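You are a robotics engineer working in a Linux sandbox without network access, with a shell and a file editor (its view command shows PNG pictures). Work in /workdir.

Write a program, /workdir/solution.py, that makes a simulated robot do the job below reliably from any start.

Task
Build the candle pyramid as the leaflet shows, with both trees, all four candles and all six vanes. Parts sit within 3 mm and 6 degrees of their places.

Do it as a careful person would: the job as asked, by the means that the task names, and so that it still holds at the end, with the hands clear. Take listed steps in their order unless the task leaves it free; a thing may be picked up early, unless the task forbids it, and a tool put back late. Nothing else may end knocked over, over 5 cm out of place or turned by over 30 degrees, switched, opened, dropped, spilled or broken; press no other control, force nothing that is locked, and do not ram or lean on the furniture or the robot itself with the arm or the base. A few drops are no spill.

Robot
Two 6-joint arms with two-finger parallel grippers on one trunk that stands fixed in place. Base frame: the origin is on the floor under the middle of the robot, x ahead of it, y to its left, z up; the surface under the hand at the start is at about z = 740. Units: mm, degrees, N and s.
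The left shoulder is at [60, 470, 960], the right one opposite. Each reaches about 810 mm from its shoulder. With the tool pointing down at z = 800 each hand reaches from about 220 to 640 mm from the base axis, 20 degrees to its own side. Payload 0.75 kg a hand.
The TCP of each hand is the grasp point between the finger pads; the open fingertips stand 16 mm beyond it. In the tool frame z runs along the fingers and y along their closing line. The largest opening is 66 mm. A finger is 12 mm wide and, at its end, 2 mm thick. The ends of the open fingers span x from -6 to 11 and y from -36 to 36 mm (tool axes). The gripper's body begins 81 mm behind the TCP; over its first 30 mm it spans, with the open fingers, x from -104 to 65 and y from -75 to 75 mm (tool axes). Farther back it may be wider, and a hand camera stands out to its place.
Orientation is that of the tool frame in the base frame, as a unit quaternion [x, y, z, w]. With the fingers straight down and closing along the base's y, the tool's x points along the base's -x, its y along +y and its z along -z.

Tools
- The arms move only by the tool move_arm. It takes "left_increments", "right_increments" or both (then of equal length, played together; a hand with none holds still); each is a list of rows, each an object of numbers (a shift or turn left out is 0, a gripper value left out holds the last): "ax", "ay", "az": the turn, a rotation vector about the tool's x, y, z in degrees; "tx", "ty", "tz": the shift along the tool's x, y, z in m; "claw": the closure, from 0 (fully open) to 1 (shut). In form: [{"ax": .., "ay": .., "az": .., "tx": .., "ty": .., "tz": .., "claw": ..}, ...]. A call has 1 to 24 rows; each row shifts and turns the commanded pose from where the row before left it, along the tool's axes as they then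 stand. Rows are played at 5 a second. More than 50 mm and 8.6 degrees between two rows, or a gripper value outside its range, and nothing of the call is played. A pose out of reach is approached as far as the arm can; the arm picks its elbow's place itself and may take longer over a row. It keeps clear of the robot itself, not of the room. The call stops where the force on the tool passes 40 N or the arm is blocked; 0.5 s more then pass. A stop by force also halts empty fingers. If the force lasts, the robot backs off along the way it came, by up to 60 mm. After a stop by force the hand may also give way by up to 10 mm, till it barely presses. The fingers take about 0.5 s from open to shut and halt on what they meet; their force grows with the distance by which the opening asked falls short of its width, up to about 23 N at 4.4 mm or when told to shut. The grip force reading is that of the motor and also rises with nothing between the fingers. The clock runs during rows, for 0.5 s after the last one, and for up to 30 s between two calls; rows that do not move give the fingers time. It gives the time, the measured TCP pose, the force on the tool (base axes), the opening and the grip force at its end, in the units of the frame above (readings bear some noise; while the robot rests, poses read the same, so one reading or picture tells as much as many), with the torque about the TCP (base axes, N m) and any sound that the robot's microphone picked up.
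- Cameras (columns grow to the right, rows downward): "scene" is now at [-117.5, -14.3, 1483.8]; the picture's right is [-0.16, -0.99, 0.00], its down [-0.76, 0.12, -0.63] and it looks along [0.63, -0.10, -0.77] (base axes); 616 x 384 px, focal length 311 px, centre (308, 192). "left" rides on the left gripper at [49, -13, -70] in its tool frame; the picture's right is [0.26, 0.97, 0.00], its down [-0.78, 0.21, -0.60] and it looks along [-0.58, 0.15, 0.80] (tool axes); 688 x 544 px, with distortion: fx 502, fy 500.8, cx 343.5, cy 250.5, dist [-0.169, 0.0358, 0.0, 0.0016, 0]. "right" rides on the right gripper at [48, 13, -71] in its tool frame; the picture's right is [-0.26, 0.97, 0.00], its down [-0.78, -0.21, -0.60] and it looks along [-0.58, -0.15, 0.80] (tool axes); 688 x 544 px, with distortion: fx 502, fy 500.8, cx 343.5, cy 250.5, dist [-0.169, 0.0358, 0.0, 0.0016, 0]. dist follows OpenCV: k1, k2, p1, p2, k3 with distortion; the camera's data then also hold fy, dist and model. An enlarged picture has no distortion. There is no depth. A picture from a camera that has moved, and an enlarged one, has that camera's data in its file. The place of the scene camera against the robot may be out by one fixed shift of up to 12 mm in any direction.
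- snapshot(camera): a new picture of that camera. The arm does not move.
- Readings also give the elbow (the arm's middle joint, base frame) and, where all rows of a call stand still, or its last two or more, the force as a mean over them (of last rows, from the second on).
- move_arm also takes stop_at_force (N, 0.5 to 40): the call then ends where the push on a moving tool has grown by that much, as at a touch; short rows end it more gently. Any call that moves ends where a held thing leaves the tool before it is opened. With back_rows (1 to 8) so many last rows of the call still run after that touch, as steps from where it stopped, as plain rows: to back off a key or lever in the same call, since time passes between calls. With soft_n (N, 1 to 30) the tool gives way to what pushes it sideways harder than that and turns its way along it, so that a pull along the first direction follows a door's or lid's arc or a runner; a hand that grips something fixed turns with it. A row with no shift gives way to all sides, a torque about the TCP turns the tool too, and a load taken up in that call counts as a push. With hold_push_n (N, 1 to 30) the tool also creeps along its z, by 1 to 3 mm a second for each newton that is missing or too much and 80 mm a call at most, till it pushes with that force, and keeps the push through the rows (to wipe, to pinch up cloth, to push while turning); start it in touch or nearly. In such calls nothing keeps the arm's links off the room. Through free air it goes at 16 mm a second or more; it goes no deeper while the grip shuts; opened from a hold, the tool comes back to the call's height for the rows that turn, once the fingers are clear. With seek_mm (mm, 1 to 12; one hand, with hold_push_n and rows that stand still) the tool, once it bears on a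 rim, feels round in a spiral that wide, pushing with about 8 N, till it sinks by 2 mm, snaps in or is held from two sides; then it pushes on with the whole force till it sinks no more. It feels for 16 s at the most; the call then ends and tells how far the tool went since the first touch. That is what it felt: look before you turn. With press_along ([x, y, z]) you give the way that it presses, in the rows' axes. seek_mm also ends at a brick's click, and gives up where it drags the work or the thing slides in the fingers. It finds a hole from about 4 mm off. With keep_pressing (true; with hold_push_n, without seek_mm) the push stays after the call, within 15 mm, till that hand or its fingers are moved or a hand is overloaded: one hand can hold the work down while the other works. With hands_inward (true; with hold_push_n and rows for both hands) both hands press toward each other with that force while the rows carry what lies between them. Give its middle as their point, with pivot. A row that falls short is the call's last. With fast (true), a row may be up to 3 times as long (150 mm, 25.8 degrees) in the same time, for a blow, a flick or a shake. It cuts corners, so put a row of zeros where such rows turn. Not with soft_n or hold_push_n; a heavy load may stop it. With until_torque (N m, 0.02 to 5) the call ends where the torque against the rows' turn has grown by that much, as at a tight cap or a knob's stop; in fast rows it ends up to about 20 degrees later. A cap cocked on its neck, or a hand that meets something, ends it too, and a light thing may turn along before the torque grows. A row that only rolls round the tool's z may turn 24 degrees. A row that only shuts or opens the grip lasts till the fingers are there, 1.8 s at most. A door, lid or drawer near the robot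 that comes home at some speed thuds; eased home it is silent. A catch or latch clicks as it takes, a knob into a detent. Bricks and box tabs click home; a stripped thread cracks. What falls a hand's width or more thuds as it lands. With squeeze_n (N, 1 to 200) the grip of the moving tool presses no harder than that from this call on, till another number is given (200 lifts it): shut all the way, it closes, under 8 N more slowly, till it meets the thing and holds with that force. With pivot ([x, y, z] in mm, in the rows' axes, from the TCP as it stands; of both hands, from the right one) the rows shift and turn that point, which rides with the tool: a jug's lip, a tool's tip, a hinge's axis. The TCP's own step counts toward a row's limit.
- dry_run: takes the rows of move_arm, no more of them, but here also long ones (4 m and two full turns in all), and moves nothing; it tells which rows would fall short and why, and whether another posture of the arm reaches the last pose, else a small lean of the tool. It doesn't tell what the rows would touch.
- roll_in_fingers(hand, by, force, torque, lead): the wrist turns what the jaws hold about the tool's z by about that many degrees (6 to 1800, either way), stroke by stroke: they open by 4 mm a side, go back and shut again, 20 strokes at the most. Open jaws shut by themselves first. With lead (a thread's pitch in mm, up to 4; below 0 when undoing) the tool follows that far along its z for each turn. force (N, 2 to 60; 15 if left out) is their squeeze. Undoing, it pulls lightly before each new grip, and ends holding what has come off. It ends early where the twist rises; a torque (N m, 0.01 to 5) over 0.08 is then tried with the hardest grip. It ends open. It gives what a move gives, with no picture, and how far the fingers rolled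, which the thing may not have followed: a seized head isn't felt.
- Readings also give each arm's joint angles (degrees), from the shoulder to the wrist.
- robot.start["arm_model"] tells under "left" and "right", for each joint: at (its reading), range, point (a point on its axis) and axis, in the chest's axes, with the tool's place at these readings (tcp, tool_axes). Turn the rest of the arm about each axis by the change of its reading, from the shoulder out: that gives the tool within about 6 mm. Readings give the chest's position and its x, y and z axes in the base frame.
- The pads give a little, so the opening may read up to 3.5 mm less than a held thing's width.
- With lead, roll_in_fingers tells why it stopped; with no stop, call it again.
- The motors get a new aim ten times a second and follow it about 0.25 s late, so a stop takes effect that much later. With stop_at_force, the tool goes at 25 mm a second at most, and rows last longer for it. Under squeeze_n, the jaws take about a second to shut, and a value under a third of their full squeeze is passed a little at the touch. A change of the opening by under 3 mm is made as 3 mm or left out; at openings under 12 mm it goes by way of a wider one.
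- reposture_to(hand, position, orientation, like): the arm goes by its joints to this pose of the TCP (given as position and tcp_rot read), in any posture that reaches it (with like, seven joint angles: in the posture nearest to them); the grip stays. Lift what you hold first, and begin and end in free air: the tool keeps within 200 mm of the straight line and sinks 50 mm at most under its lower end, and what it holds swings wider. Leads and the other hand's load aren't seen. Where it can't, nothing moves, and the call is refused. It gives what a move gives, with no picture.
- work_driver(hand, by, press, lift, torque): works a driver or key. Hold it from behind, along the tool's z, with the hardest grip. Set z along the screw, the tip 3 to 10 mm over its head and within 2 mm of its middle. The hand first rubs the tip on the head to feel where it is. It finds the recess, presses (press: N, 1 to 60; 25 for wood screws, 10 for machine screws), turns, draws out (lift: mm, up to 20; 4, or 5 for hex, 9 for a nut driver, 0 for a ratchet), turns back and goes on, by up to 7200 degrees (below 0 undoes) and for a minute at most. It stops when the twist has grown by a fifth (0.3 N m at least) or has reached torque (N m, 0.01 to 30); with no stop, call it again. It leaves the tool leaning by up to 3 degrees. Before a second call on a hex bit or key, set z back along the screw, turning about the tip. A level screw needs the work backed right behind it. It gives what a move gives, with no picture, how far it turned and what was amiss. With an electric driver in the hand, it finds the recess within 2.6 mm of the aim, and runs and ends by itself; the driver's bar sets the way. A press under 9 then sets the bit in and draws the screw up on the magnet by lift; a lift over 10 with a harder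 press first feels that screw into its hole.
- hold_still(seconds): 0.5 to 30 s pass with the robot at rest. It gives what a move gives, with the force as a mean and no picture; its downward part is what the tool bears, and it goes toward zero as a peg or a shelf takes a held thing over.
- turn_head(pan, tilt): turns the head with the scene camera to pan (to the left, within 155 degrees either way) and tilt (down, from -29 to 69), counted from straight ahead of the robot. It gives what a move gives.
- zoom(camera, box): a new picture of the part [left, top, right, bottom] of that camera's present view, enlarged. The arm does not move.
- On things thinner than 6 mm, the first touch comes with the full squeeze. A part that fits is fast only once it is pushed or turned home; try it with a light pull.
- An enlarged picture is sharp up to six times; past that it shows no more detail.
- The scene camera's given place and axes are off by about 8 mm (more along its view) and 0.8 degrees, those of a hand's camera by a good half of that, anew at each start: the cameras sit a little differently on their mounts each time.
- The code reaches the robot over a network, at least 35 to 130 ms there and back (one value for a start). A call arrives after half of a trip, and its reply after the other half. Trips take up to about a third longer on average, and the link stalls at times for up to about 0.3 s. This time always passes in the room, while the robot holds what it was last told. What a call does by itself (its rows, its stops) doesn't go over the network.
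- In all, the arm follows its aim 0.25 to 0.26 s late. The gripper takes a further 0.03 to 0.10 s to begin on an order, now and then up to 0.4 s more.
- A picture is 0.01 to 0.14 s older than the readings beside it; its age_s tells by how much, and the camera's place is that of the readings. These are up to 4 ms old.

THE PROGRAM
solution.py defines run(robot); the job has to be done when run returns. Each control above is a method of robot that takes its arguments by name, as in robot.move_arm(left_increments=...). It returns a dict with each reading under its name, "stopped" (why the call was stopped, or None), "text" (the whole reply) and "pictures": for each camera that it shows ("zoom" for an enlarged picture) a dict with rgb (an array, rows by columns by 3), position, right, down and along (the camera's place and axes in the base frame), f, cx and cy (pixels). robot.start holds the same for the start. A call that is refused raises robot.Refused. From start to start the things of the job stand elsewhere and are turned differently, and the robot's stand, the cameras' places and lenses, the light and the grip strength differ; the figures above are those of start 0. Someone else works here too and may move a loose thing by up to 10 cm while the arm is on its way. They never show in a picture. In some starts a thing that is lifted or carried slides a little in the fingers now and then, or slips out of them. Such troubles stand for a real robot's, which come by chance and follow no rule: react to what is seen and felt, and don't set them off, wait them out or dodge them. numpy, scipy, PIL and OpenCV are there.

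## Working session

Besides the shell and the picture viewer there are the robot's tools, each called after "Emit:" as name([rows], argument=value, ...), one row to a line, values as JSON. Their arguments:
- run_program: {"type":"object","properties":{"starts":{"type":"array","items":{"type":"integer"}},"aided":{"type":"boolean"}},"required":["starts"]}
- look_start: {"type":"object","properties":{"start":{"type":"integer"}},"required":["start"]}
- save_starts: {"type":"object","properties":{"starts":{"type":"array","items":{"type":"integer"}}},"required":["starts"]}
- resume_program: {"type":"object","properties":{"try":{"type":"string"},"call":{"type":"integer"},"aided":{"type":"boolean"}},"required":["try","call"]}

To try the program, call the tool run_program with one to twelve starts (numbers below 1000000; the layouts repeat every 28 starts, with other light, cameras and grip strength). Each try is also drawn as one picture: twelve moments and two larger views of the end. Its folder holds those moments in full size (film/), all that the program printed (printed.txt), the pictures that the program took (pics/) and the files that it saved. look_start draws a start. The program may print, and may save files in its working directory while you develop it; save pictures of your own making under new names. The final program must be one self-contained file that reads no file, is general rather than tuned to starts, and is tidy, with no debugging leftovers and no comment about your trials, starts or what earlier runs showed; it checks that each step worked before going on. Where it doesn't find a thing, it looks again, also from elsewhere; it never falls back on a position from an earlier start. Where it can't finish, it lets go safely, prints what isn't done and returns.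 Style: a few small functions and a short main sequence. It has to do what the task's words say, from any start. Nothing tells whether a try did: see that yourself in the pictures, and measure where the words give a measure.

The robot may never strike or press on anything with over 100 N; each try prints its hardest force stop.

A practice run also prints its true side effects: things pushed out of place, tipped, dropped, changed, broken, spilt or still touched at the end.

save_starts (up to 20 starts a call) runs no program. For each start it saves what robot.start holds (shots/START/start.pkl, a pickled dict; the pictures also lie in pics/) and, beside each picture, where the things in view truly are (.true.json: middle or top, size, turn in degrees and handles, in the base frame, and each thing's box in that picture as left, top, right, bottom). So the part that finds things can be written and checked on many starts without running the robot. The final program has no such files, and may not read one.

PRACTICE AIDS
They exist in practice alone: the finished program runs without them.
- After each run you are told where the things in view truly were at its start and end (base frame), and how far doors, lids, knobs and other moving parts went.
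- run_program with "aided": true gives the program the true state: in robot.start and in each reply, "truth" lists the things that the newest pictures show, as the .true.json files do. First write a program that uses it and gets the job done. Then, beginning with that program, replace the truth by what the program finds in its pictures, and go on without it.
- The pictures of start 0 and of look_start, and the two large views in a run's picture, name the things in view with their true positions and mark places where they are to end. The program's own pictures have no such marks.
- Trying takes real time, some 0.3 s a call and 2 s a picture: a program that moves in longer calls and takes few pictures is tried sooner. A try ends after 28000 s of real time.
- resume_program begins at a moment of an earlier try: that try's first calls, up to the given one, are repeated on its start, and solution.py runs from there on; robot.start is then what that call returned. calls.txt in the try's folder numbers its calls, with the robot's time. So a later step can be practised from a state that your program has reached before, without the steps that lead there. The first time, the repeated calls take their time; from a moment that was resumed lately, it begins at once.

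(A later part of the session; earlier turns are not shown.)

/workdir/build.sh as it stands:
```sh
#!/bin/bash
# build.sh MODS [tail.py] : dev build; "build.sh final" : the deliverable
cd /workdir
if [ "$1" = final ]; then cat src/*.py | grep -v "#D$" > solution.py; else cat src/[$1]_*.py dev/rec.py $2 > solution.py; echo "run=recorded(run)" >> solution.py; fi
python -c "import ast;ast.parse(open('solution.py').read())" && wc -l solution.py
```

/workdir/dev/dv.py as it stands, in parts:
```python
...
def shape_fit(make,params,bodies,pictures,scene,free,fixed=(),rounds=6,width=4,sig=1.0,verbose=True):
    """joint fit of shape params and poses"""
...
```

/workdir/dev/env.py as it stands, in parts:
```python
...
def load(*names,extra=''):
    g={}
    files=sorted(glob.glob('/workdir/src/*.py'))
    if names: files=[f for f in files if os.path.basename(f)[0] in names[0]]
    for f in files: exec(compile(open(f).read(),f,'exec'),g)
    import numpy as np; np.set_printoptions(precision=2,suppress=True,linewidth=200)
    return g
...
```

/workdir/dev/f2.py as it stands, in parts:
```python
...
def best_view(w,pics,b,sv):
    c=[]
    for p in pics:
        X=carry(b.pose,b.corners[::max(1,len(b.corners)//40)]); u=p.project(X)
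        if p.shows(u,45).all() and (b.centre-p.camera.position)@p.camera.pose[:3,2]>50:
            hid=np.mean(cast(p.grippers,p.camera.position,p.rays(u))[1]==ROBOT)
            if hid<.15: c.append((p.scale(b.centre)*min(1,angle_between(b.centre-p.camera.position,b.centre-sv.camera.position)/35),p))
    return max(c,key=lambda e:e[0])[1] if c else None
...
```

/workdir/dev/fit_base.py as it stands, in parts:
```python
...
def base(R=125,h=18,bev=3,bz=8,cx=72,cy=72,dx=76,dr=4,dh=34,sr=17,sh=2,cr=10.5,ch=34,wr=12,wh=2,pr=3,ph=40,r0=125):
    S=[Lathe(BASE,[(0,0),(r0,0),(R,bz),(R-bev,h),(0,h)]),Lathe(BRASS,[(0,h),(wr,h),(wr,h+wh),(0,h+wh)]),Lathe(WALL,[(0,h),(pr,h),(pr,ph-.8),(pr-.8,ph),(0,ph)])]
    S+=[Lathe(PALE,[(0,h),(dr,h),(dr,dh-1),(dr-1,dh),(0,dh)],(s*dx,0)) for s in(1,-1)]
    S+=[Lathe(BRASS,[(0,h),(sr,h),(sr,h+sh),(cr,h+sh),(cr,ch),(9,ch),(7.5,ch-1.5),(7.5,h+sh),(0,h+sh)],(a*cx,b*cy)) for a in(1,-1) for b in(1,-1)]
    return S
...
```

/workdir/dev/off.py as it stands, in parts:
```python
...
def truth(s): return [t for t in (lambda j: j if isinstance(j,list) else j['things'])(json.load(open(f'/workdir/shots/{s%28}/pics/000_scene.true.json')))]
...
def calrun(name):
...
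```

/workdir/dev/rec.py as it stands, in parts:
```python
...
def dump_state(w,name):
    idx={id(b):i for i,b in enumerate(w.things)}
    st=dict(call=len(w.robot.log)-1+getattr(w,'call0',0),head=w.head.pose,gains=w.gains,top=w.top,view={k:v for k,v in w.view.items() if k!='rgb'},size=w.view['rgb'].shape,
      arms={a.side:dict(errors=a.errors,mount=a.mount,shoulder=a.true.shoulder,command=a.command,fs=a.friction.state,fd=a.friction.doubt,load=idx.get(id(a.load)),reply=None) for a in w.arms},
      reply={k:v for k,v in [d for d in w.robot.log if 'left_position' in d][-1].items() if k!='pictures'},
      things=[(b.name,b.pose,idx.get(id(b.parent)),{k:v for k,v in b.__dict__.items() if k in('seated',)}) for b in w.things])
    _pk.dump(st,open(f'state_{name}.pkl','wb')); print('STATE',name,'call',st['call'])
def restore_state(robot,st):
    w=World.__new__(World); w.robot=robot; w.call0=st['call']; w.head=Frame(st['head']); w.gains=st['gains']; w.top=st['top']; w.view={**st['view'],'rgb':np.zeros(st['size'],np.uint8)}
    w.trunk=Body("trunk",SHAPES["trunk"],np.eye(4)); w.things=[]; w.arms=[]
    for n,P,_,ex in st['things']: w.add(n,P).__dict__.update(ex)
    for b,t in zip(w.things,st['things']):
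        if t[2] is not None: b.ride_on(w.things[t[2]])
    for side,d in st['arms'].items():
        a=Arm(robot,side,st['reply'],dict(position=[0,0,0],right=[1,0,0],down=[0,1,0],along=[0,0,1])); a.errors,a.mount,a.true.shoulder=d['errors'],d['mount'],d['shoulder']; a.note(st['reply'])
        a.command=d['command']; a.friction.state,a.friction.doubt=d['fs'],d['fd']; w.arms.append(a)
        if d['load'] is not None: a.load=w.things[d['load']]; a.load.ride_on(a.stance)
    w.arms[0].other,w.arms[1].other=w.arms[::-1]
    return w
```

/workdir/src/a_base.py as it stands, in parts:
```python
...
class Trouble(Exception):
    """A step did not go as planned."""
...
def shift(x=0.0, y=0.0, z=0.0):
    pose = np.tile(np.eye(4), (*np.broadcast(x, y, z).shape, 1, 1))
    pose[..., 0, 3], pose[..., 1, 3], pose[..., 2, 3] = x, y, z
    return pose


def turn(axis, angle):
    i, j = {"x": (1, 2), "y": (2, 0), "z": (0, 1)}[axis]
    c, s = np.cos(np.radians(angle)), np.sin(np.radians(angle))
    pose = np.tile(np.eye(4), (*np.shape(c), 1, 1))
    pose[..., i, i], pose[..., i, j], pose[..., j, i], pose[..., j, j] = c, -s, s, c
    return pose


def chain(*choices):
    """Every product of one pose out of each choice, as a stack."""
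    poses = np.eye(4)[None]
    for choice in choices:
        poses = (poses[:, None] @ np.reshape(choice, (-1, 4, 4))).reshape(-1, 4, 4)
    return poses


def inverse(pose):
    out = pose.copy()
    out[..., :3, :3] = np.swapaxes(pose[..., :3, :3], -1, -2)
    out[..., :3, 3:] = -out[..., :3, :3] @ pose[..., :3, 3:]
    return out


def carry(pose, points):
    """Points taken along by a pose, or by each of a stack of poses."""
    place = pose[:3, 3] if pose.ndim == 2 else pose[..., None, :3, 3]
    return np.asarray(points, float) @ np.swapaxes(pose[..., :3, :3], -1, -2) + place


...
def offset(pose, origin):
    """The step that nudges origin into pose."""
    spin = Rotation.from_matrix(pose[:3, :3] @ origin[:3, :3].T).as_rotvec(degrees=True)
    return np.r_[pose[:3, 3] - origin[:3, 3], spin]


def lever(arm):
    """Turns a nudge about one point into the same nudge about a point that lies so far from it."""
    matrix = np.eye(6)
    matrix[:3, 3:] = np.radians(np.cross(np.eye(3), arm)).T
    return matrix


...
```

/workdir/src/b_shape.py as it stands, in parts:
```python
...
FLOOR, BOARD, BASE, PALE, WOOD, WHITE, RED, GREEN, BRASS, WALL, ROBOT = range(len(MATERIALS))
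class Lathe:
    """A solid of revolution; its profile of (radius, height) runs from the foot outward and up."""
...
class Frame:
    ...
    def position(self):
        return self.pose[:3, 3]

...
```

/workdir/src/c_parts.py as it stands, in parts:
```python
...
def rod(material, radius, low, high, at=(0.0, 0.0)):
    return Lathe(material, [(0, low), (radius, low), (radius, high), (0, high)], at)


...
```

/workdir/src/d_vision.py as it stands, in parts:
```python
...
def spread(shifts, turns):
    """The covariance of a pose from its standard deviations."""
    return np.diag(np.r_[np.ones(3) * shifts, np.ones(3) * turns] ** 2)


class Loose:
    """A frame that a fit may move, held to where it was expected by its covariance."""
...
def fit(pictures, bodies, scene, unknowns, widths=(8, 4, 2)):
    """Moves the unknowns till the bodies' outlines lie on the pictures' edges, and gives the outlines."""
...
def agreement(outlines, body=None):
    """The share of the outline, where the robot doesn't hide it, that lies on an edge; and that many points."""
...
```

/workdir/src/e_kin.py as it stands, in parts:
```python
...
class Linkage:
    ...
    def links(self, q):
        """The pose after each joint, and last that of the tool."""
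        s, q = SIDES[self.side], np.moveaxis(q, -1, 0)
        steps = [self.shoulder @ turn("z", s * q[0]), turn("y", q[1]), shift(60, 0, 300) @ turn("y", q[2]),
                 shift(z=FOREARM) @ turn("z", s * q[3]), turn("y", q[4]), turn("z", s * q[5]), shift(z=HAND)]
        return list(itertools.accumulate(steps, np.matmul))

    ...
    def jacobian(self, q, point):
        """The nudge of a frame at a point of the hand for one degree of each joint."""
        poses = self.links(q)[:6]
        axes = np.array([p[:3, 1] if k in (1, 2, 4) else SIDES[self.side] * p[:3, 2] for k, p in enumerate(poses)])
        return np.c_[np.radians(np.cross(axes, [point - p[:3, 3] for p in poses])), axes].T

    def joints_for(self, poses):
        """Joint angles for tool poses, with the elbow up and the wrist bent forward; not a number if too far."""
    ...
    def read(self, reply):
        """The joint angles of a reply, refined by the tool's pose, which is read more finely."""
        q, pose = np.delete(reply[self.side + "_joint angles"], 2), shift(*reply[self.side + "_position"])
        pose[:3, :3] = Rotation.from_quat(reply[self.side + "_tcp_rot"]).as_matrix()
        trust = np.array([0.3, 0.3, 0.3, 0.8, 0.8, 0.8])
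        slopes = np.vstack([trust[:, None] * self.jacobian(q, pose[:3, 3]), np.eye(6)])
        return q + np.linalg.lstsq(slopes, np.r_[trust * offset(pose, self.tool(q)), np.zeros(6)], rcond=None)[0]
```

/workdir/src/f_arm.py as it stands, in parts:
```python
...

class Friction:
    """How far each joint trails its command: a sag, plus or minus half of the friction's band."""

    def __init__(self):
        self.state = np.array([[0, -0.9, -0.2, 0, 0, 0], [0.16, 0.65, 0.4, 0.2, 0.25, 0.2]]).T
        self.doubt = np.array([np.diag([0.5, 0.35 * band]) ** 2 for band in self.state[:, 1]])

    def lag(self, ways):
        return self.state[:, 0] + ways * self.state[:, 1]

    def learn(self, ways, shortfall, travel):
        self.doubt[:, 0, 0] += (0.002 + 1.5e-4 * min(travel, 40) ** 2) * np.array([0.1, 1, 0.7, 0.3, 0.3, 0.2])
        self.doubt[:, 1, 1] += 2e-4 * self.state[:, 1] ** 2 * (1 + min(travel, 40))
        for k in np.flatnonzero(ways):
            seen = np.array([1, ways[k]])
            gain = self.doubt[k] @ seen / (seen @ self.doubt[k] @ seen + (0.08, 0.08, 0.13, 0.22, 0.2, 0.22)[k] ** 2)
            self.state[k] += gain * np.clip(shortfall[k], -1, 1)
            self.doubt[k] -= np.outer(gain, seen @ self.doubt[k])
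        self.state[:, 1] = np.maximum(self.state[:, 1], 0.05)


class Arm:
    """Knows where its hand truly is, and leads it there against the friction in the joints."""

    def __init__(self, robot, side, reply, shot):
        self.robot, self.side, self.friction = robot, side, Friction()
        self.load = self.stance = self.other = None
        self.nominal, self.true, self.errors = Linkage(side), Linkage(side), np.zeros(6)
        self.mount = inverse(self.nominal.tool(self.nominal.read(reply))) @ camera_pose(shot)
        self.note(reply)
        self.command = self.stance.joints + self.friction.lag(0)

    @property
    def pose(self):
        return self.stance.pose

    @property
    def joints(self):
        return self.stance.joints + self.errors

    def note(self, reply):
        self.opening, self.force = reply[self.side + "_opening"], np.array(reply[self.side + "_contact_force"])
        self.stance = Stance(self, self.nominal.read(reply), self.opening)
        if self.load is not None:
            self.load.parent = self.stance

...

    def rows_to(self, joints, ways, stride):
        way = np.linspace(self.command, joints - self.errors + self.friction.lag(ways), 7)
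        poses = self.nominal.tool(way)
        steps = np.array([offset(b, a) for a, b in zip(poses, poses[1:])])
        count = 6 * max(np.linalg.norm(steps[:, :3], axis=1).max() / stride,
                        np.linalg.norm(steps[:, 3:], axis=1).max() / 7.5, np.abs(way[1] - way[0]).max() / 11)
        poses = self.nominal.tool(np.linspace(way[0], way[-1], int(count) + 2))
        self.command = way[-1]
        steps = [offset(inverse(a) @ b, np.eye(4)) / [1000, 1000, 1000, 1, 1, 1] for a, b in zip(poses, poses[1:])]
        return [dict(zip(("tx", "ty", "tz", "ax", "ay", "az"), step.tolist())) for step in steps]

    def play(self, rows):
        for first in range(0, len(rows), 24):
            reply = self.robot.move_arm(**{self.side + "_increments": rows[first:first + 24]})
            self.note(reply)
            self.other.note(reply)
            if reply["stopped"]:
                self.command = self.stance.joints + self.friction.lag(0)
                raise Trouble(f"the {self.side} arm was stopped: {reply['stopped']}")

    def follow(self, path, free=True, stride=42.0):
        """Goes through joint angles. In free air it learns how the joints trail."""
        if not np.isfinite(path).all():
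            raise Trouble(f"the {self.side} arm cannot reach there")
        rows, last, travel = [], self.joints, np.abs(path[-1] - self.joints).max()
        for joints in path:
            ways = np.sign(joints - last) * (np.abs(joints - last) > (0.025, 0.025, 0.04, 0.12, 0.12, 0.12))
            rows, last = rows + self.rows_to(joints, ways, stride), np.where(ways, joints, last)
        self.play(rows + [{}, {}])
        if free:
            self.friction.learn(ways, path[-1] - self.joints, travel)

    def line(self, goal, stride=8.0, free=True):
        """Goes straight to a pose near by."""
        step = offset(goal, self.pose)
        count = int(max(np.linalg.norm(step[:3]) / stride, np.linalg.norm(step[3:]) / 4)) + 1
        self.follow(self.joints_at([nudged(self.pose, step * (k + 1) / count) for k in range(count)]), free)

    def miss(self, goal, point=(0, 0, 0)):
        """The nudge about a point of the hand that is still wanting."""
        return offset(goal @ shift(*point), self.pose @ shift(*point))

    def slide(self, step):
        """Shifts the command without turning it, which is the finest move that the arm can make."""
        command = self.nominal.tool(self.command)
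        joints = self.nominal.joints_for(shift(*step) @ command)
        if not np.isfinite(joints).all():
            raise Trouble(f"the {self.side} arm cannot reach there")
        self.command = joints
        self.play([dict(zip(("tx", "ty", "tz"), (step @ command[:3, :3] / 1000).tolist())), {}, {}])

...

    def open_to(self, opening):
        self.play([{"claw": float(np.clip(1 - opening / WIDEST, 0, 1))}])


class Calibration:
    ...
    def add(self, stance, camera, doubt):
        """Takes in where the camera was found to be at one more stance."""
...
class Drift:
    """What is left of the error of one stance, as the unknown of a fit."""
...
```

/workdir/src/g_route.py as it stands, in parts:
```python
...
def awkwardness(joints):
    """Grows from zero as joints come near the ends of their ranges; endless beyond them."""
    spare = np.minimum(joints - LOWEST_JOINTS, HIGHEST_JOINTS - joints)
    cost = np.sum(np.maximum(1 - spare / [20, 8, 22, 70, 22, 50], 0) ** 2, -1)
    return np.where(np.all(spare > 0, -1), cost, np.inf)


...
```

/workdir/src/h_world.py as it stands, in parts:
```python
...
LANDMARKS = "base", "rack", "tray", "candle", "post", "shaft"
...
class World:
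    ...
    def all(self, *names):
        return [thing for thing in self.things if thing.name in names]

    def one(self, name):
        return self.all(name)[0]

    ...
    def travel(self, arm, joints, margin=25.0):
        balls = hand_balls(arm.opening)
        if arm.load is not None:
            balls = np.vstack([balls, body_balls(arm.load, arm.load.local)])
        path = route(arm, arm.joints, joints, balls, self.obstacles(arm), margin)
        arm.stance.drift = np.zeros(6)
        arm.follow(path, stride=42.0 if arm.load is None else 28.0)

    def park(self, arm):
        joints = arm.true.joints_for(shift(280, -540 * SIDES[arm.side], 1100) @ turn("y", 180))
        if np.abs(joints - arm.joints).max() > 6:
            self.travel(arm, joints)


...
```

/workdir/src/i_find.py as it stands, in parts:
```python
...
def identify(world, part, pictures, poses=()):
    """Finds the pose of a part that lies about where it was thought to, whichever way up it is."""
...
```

```bash
cd /workdir && python - <<'EOF'
p='/workdir/src/f_arm.py'; s=open(p).read()
a=s.index("class Friction:"); b=s.index("class Arm:")
s=s[:a]+'''class Friction:
    """Learns how far each joint trails its command.

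    The lag is a sum of an unknown offset of the commanded pose, a sag under the arm's weight, half of
    the friction's band against the way that the joint moves, and a rest that changes with the posture.
    """
    NOISE = np.array([0.06, 0.09, 0.16, 0.17, 0.15, 0.18])

    def __init__(self, linkage, joints):
        self.linkage, self.anchor = linkage, linkage.tool(joints)[:3, 3]
        self.state = np.r_[np.zeros(6), np.ones(7), np.zeros(6)]
        self.doubt = np.diag(np.r_[3, 3, 10, 1, 1, 0.4, 0.1, np.full(6, 0.15), self.NOISE / 2] ** 2)

    def terms(self, q, ways):
        poses = self.linkage.links(q)
        masses = [poses[2][:3, 3], poses[3][:3, 3], carry(poses[6], [-15, 0, -110]), poses[6][:3, 3]]
        elbow, wrist, hand, tool = (self.linkage.jacobian(q, point) for point in masses)
        weight = elbow[2] * [0, 0.033, 0, 0, 0, 0] + wrist[2] * [0, 0.116, 0.116, 0, 0, 0] + 0.163 * hand[2]
        band = np.abs(weight) * [0, 0.3, 0.15, 0, 0, 0] + [0.14, 0.05, 0.18, 0.16, 0.2, 0.15]
        return np.c_[np.linalg.solve(tool, lever(masses[3] - self.anchor)), weight * [0, 0.48, 0.26, 1.74, 1.14, 0],
                     np.diag(ways * band), np.eye(6)]

    def lag(self, q, ways):
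        return self.terms(q, ways) @ self.state

    def learn(self, q, ways, lag, travel):
        fading = np.exp(-0.03 - travel / 20)
        self.state[-6:] *= fading
        self.doubt[-6:] *= fading
        self.doubt[:, -6:] *= fading
        self.doubt[-6:, -6:] += np.diag((1 - fading ** 2) * (0.7 * self.NOISE) ** 2)
        for terms, seen, noise, way in zip(self.terms(q, ways), lag, self.NOISE, ways):
            surprise, variance = seen - terms @ self.state, terms @ self.doubt @ terms + noise ** 2
            gain = abs(way) * self.doubt @ terms / max(variance, surprise ** 2 / 4)
            self.state += gain * surprise
            self.doubt -= np.outer(gain, terms @ self.doubt)


'''+s[b:]
s=s.replace("self.robot, self.side, self.friction = robot, side, Friction()","self.robot, self.side = robot, side")
s=s.replace('''        self.note(reply)
        self.command = self.stance.joints + self.friction.lag(0)

''','''        self.note(reply)
        self.start_afresh()

    def start_afresh(self):
        """Takes the present pose for the commanded one, which the robot does not tell."""
        self.command, self.friction = self.stance.joints, Friction(self.nominal, self.stance.joints)

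''')
s=s.replace('''                self.command = self.stance.joints + self.friction.lag(0)
''','''                self.start_afresh()
''')
a=s.index("    def rows_to("); b=s.index("    def play(")
s=s[:a]+'''    def rows_to(self, command, stride, ease=False):
        way = np.linspace(self.command, command, 7)
        poses = self.nominal.tool(way)
        steps = np.array([offset(b, a) for a, b in zip(poses, poses[1:])])
        count = int(6 * max(np.linalg.norm(steps[:, :3], axis=1).max() / stride,
                            np.linalg.norm(steps[:, 3:], axis=1).max() / 7.5, np.abs(way[1] - way[0]).max() / 11)) + 1
        shares = np.r_[np.arange(count), [count - 0.45, count - 0.15] if ease and count > 1 else [], count] / count
        poses, self.command = self.nominal.tool(way[0] + shares[:, None] * (command - way[0])), command
        steps = [offset(inverse(a) @ b, np.eye(4)) / [1000, 1000, 1000, 1, 1, 1] for a, b in zip(poses, poses[1:])]
        return [dict(zip(("tx", "ty", "tz", "ax", "ay", "az"), step.tolist())) for step in steps]

'''+s[b:]
a=s.index("    def follow("); b=s.index("    def line(")
s=s[:a]+'''    def follow(self, path, free=True, stride=42.0):
        """Goes through joint angles. In free air it learns how the joints trail."""
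        if not np.isfinite(path).all():
            raise Trouble(f"the {self.side} arm cannot reach there")
        rows, start = [], self.stance.joints
        last, path = start, np.array(path) - self.errors
        for k, joints in enumerate(path):
            ways = np.sign(joints - last) * (np.abs(joints - last) > (0.025, 0.025, 0.04, 0.1, 0.1, 0.1))
            rows += self.rows_to(joints + self.friction.lag(joints, ways), stride, k == len(path) - 1)
            last = np.where(ways, joints, last)
        self.play(rows + [{}, {}])
        if free:
            now = self.stance.joints
            self.friction.learn(now, ways, self.command - now, np.abs(now - start).max())

'''+s[b:]
open(p,'w').write(s)
p='/workdir/dev/rec.py'; s=open(p).read()
s=s.replace("fd=a.friction.doubt,","fd=a.friction.doubt,fa=a.friction.anchor,")
s=s.replace("a.command=d['command']; a.friction.state,a.friction.doubt=d['fs'],d['fd']; w.arms.append(a)","""w.arms.append(a)
        if 'fa' in d: a.command=d['command']; a.friction.state,a.friction.doubt,a.friction.anchor=d['fs'],d['fd'],d['fa']""")
open(p,'w').write(s)
EOF
cat > dev/t_ctl.py <<'EOF'
def subset_step(a,want,point,wrot=1.2,k=1.0):
    J=a.true.jacobian(a.joints,carry(a.pose,point)); W=np.array([1,1,1,wrot,wrot,wrot]); A=W[:,None]*J; b=W*want; best=None
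    sig=np.array([.05,.07,.11,.14,.14,.14])*np.linalg.norm(A,axis=0)*k
    for m in itertools.product((0,1),repeat=6):
        m=np.array(m); x=np.linalg.solve((A*m).T@(A*m)+.3*np.eye(6),(A*m).T@b); c=np.sum((A@x-b)**2)+np.sum((sig*m)**2)
        if best is None or c<best[0]: best=c,x
    return best[1]
def run(robot):
    w=restore_state(robot,_pk.load(open('/workdir/runs/019_start0/state_found.pkl','rb')))
    rng=np.random.default_rng(1); base=w.one('base'); rec=[]; pt=np.array([0,0,40.])
    for a in w.arms[::-1]:
      for k in range(12):
        while True:
            P=base.pose@shift(*rng.uniform(-70,70,2),rng.uniform(110,170))@turn('z',rng.uniform(0,360))@turn('y',180-rng.choice([0,15,30,45,60]))
            q=a.true.joints_for(np.array([P,shift(z=40)@P]))
            if awkwardness(q).max()<.2: break
        pt=P[:3,:3].T@[0,0,-40.]
        for v in rng.permutation(3):
            w.travel(a,a.true.joints_for(shift(*rng.normal(size=2)*2,42)@P)); e0=a.miss(shift(z=42)@P,pt)
            a.line(shift(z=25)@P); E=[a.miss(shift(z=25)@P,pt)]
            for i in range(6):
                m=a.miss(P,pt); want=m.copy(); want[2]=-2.5; z=carry(a.pose,pt)[2]
                if v==0: a.follow([a.joints+np.linalg.solve(a.true.jacobian(a.joints,carry(a.pose,pt)),want)])
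                if v==1: a.follow([a.joints+subset_step(a,want,pt)])
                if v==2:
                    if np.linalg.norm(m[:2])>1.5: a.follow([a.joints+subset_step(a,want,pt)])
                    else: a.slide(want[:3]*[.7,.7,1])
                m=a.miss(P,pt); m[2]=z-2.5-carry(a.pose,pt)[2]; E.append(m)
            rec.append((a.side,k,v,q[0],e0,np.array(E)))
      print(a.side,a.friction.state)
      w.park(a)
    _pk.dump(rec,open('rec.pkl','wb'))
    for v in range(3):
        E=np.array([r[5] for r in rec if r[2]==v]); lat=np.linalg.norm(E[...,:2],axis=2)
        print(v,'lat rms',np.sqrt((lat**2).mean(0)),'max',lat[:,1:].max().round(1),'z',E[...,2].std(0),'rot',np.sqrt((E[:,1:,3:]**2).mean((0,1))))
EOF
./build.sh a-k dev/t_ctl.py
```

```text
1727 solution.py
```

Emit:
resume_program(try="019_start0", call=81)

```text
start 0: the program ran to its end; ended at 973 s after 581 calls; force stops 0; side effects: none; picture: runs/022_start0/film.png
truly, at the start (base frame, mm): pyramid base middle [495.0, -122.0, 760.0], turned -89.0 degrees; slim candle middle [375.0, -328.0, 783.0], turned -93.0 degrees; slim candle middle [371.0, -394.0, 783.0], turned -93.0 degrees; slim candle middle [368.0, -460.0, 783.0], turned -93.0 degrees; slim candle middle [364.0, -526.0, 783.0], turned -93.0 degrees; turntable middle [520.0, -340.0, 771.0], turned 6.0 degrees; little fir tree middle [303.0, -178.0, 772.0], turned 135.0 degrees; little fir tree middle [293.0, -443.0, 772.0], turned -58.0 degrees; turned post middle [538.0, -462.0, 806.0], turned -93.0 degrees; turned post middle [536.0, -510.0, 806.0], turned -93.0 degrees; cross beam middle [669.0, -483.0, 759.0], turned 57.0 degrees; centre shaft middle [533.0, -558.0, 810.0], turned -93.0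 degrees; fan hub middle [443.0, -556.0, 773.0], turned 35.0 degrees; fan vane middle [429.0, 410.0, 752.0], turned 110.0 degrees; fan vane middle [340.0, 248.0, 753.0], turned 1.0 degrees; fan vane middle [403.0, 95.0, 756.0], turned -151.0 degrees
truly, at the end (base frame, mm): pyramid base middle [495.0, -122.0, 760.0], turned -89.0 degrees; slim candle middle [375.0, -328.0, 783.0], turned -93.0 degrees; slim candle middle [371.0, -394.0, 783.0], turned -93.0 degrees; slim candle middle [368.0, -460.0, 783.0], turned -93.0 degrees; slim candle middle [364.0, -526.0, 783.0], turned -93.0 degrees; turntable middle [520.0, -340.0, 771.0], turned 6.0 degrees; little fir tree middle [303.0, -178.0, 772.0], turned 135.0 degrees; little fir tree middle [293.0, -443.0, 772.0], turned -58.0 degrees; turned post middle [538.0, -462.0, 806.0], turned -93.0 degrees; turned post middle [536.0, -510.0, 806.0], turned -93.0 degrees; cross beam middle [669.0, -483.0, 759.0], turned 57.0 degrees; centre shaft middle [533.0, -558.0, 810.0], turned -93.0 degrees; fan hub middle [443.0, -556.0, 773.0], turned 35.0 degrees; fan vane middle [429.0, 410.0, 752.0], turned 110.0 degrees; fan vane middle [340.0, 248.0, 753.0], turned 1.0 degrees; fan vane middle [403.0, 95.0, 756.0], turned -151.0 degrees
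right [ 2.19  1.15 -3.16  0.16  0.99  0.4   1.14  1.04  1.    1.    0.91  0.64  1.03 -0.02 -0.1   0.26  0.03 -0.15  0.09]
left [-1.52  1.02 -4.95 -0.09  0.94  0.36  1.11  1.18  1.03  0.66  1.02  0.79  0.85 -0.01  0.04  0.11 -0.11 -0.11 -0.05]
0 lat rms [0.87 0.69 0.67 0.91 0.78 0.8  0.75] max 2.1 z [1.55 1.3  0.94 1.15 1.12 1.19 0.91] rot [0.17 0.16 0.16]
1 lat rms [0.79 0.9  0.84 0.86 0.82 0.78 0.72] max 2.0 z [1.   1.46 1.13 1.57 1.44 1.54 1.37] rot [0.32 0.27 0.18]
2 lat rms [0.7  0.77 0.86 0.88 0.82 0.87 0.69] max 1.7 z [0.97 1.93 1.12 0.74 1.14 1.1  1.09] rot [0.22 0.23 0.16]
calls 582 cpu 11
```

```bash
cd /workdir && python - <<'EOF'
p='/workdir/src/f_arm.py'; s=open(p).read()
a=s.index("    def slide("); b=s.index("    def open_to(")
s=s[:a]+'''    def settle(self, goal, point=(0, 0, 0), slack=(1.0, 1.0, 1.2), free=True):
        """Goes to a pose near by, and again if a point of the hand misses its place by more than the slack."""
        for _ in range(4):
            self.line(goal, free=free)
            if np.linalg.norm(self.miss(goal, point)[:3] / slack) < 1:
                break

    def feed(self, goal, way, point=(0, 0, 0), give=3.8):
        """Steps along a way, where the hand or its load may meet something; gives how far short it stays."""
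        aim = self.miss(goal, point)[:3] @ way
        for step in itertools.chain((3, 2.5, 2.5), itertools.repeat(4)):
            aim = max(aim - step, 0)
            self.line(shift(*-way * aim) @ goal, free=False)
            short = self.miss(goal, point)[:3] @ way
            print(f"      feed aim {aim:.1f} miss {self.miss(goal, point).round(1)} F {self.force}")  #D
            if short - aim > give:
                self.line(shift(*-way * (short - 1)) @ goal, free=False)
            if short - aim > give or not aim:
                return short

'''+s[b:]
open(p,'w').write(s)
EOF
cat > dev/b3.py <<'EOF'
from f2 import *
def base(R=125,h1=6.5,r2=119.5,top=20,wr=11.9,wt=22,pin=40,dow=36,sr=16.8,st=21.6,cr=10.5,ct=35.5,c=70.7,d=75):
    return [Lathe(BASE,[(0,0),(R-.3,0),(R,h1),(r2,top),(0,top)]),rod(BRASS,wr,top,wt),Lathe(WALL,[(0,top),(3,top),(3,pin-.8),(2.2,pin),(0,pin)]),
      *(Lathe(PALE,[(0,top),(4,top),(4,dow-1),(3,dow),(0,dow)],(s*d,0)) for s in (1,-1)),
      *(Lathe(BRASS,[(0,top),(sr,top),(sr,st),(cr,st),(cr,ct),(9,ct),(7.5,ct-1.5),(7.5,22),(0,22)],(c*a,c*b)) for a in (1,-1) for b in (1,-1))]
def hub(R=29,h=27,kr=8.9,k1=45.2,k2=49.8,r2=6.4,top=51): return [rod(WOOD,R,0,h),Lathe(RED,[(0,h),(kr,h),(kr,k1),(r2,k2),(0,top)])]
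for name in RUNS[int(sys.argv[1])::2][:4]:
    w,sv,pics=calrun(name); B=w.things[0]; R=w.one('rack'); lm=w.all(*LANDMARKS)
    pics=[p for p in pics if agreement(fit([p],lm,w.things,[Drift(p.camera.parent,spread(.3,.06))],(3,)))[0]>.6]
    cz=[]
    for c in w.all('candle','post','shaft'):
        z=c.position[2]; fit(pics+[sv],[c],w.things,[Loose(c,spread(1,.5))],(3,2)); cz.append(c.position[2]-748)
    print(name,'z of base',B.position[2].round(1),'holder parts',np.round(cz,1)); B.pose=shift(z=740-B.position[2])@B.pose
    P,o=shape_fit(base,dict(R=125,h1=6.5,r2=119.5,top=19.5,wr=11.9,wt=22,pin=40,dow=36,sr=16.8,st=21.6,cr=10.5,ct=35.5,c=70.7,d=75),[B],pics+[sv],[B],{B:spread([2,2,.01],[.05,.05,1])},rounds=5,width=3,sig=2)
EOF
cd dev; export OMP_NUM_THREADS=1; (python b3.py 0 > /tmp/o0 2>&1 & python b3.py 1 > /tmp/o1 2>&1; wait); cat /tmp/o0 /tmp/o1 | sed 's/([0-9.]*)//g'
```

```text
017_start0 z of base 740.5 holder parts [-0.1  0.2  0.5  0.7  0.5  0.5  0.7]
R=124.83  h1=11.32  r2=119.57  top=20.28  wr=11.77  wt=21.65  pin=39.78  dow=36.01  sr=16.79  st=21.95  cr=10.51  ct=36.09  c=70.89  d=75.14
018_start38 z of base 740.2 holder parts [ 0.4  0.2  0.1  0.1 -0.2 -0.1 -0.2]
R=124.88  h1=10.74  r2=118.98  top=20.33  wr=11.77  wt=21.15  pin=39.22  dow=35.55  sr=16.89  st=21.19  cr=10.50  ct=35.65  c=70.89  d=75.15
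018_start36 z of base 740.7 holder parts [0.7 0.4 0.7 0.4 0.3 0.3 0.5]
R=124.81  h1=10.59  r2=119.81  top=20.24  wr=11.63  wt=21.73  pin=39.76  dow=35.87  sr=16.80  st=21.84  cr=10.49  ct=36.06  c=70.84  d=75.09
018_start51 z of base 740.0 holder parts [0.5 0.8 0.8 1.1 0.6 0.7 1.1]
R=124.92  h1=9.52  r2=119.66  top=19.74  wr=11.62  wt=21.42  pin=39.34  dow=35.59  sr=16.75  st=21.66  cr=10.43  ct=35.83  c=70.89  d=75.15
018_start31 z of base 739.5 holder parts [ 0.4  0.5  0.1  0.5 -0.1 -0.2  0. ]
R=124.99  h1=9.60  r2=118.76  top=20.01  wr=11.78  wt=20.76  pin=38.84  dow=35.11  sr=16.93  st=20.62  cr=10.65  ct=34.99  c=70.86  d=75.07
018_start49 z of base 740.3 holder parts [ 0.6  0.4  0.3  0.2 -0.3 -0.2  0.1]
R=124.85  h1=11.01  r2=119.07  top=20.43  wr=11.80  wt=21.28  pin=39.27  dow=35.59  sr=16.89  st=21.29  cr=10.51  ct=35.83  c=70.84  d=75.07
018_start50 z of base 740.6 holder parts [0.5 0.4 0.2 0.3 0.1 0.2 0.4]
R=124.88  h1=10.75  r2=119.89  top=19.99  wr=11.62  wt=21.95  pin=39.71  dow=36.20  sr=16.72  st=22.25  cr=10.48  ct=36.27  c=70.92  d=75.15
018_start45 z of base 740.2 holder parts [0.3 0.2 0.1 0.7 0.3 0.3 0.3]
R=124.84  h1=9.53  r2=119.17  top=20.27  wr=11.71  wt=21.36  pin=39.44  dow=35.70  sr=16.83  st=21.43  cr=10.47  ct=35.90  c=70.86  d=75.17
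```

```bash
cd /workdir/dev && cat > b4.py <<'EOF'
from f2 import *
def base(R=125,h1=10,r2=120.5,h2=15,r1=123.5,top=18):
    return [Lathe(BASE,[(0,0),(R,0),(R,h1),(r1,h2),(r2,top),(0,top)]),rod(BRASS,11.8,top,21.1),Lathe(WALL,[(0,top),(3,top),(3,38.5),(2.2,39.3),(0,39.3)]),
      *(Lathe(PALE,[(0,top),(4,top),(4,34.6),(3,35.6),(0,35.6)],(s*75,0)) for s in (1,-1)),
      *(Lathe(BRASS,[(0,top),(16.8,top),(16.8,21.1),(10.5,21.1),(10.5,35.6),(9,35.6),(7.5,34),(7.5,21),(0,21)],(70.75*a,70.75*b)) for a in (1,-1) for b in (1,-1))]
def hub(R=29,h=27,kr=8.9,k1=45.2,k2=49.8,r2=6.4,top=51,ch=1): return [Lathe(WOOD,[(0,0),(R,0),(R,h-ch),(R-ch,h),(0,h)]),Lathe(RED,[(0,h),(kr,h),(kr,k1),(r2,k2),(0,top)])]
for name in RUNS[int(sys.argv[1])::2][:4]:
    w,sv,pics=calrun(name); B=w.things[0]; lm=w.all(*LANDMARKS); T=truth(int(name.split('start')[1]))
    pics=[p for p in pics if agreement(fit([p],lm,w.things,[Drift(p.camera.parent,spread(.3,.06))],(3,)))[0]>.6]
    P,o=shape_fit(base,dict(R=125,h1=10,r2=120.5,h2=15,r1=123.5,top=18),[B],pics+[sv],[B],{B:spread([2,2,1],[.05,.05,1])},fixed=('h2',),rounds=5,width=3,sig=1.5); print('   base z',B.position[2].round(1),round(agreement(o)[0],2))
    t=[x for x in T if x['name']=='fan hub'][0]
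    if t['tilt']: continue
    H=w.add('hub',[P for n,P in pickle.load(open(f'/workdir/runs/{name}/loose.pkl','rb')) if n=='hub'][0]); p=best_view(w,pics,H,sv)
    if p is None: continue
    identify(w,H,[p,sv]); H.pose=shift(*H.position[:2],t['foot_top_z'][0]+.3)
    P,o=shape_fit(hub,dict(R=29,h=27,kr=8.9,k1=45.2,k2=49.8,r2=6.4,top=51,ch=1),[H],pics+[sv],[H]+w.all('candle','post','shaft'),{H:spread([2,2,.01],[.01,.01,.01])},fixed=('ch',),rounds=5,width=4,sig=2)
EOF
export OMP_NUM_THREADS=1; (python b4.py 0 > /tmp/o0 2>&1 & python b4.py 1 > /tmp/o1 2>&1; wait); cat /tmp/o0 /tmp/o1
```

```text
R=124.71(0.03)  h1=11.48(0.17)  r2=121.25(0.08)  r1=122.98(0.05)  top=17.50(0.08)
   base z 740.7 0.8
R=29.02(0.06)  h=25.33(0.18)  kr=8.92(0.07)  k1=43.77(0.38)  k2=48.64(0.60)  r2=6.06(0.64)  top=51.62(0.70)
R=124.69(0.03)  h1=11.41(0.25)  r2=120.68(0.11)  r1=123.14(0.05)  top=17.96(0.10)
   base z 740.3 0.76
R=124.72(0.03)  h1=11.73(0.16)  r2=121.40(0.07)  r1=122.96(0.06)  top=17.37(0.07)
   base z 740.7 0.74
R=28.93(0.04)  h=25.34(0.08)  kr=8.89(0.05)  k1=44.24(0.30)  k2=48.63(0.46)  r2=6.07(0.46)  top=52.14(0.37)
R=124.66(0.03)  h1=11.37(0.18)  r2=121.23(0.07)  r1=122.82(0.07)  top=17.59(0.07)
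   base z 740.3 0.77
R=124.69(0.03)  h1=11.77(0.24)  r2=120.14(0.13)  r1=123.04(0.07)  top=18.58(0.12)
   base z 739.8 0.77
R=28.95(0.14)  h=24.89(0.35)  kr=8.85(0.16)  k1=43.44(0.76)  k2=48.34(0.92)  r2=5.86(0.81)  top=51.29(0.82)
R=124.69(0.02)  h1=11.65(0.13)  r2=121.17(0.07)  r1=122.90(0.05)  top=17.55(0.07)
   base z 740.4 0.76
R=29.01(0.05)  h=24.54(0.11)  kr=8.85(0.06)  k1=43.08(0.36)  k2=47.62(0.51)  r2=6.45(0.40)  top=50.84(1.04)
R=124.75(0.03)  h1=11.57(0.17)  r2=121.22(0.07)  r1=122.95(0.06)  top=17.51(0.07)
   base z 740.9 0.8
R=28.99(0.04)  h=25.12(0.09)  kr=8.86(0.05)  k1=43.74(0.32)  k2=48.53(0.50)  r2=6.00(0.43)  top=51.87(0.46)
R=124.65(0.02)  h1=12.04(0.05)  r2=121.26(0.06)  r1=122.86(0.07)  top=17.55(0.05)
   base z 740.4 0.73
R=29.06(0.05)  h=24.77(0.13)  kr=8.93(0.06)  k1=43.63(0.33)  k2=47.66(0.77)  r2=6.60(0.57)  top=50.99(2.00)
```

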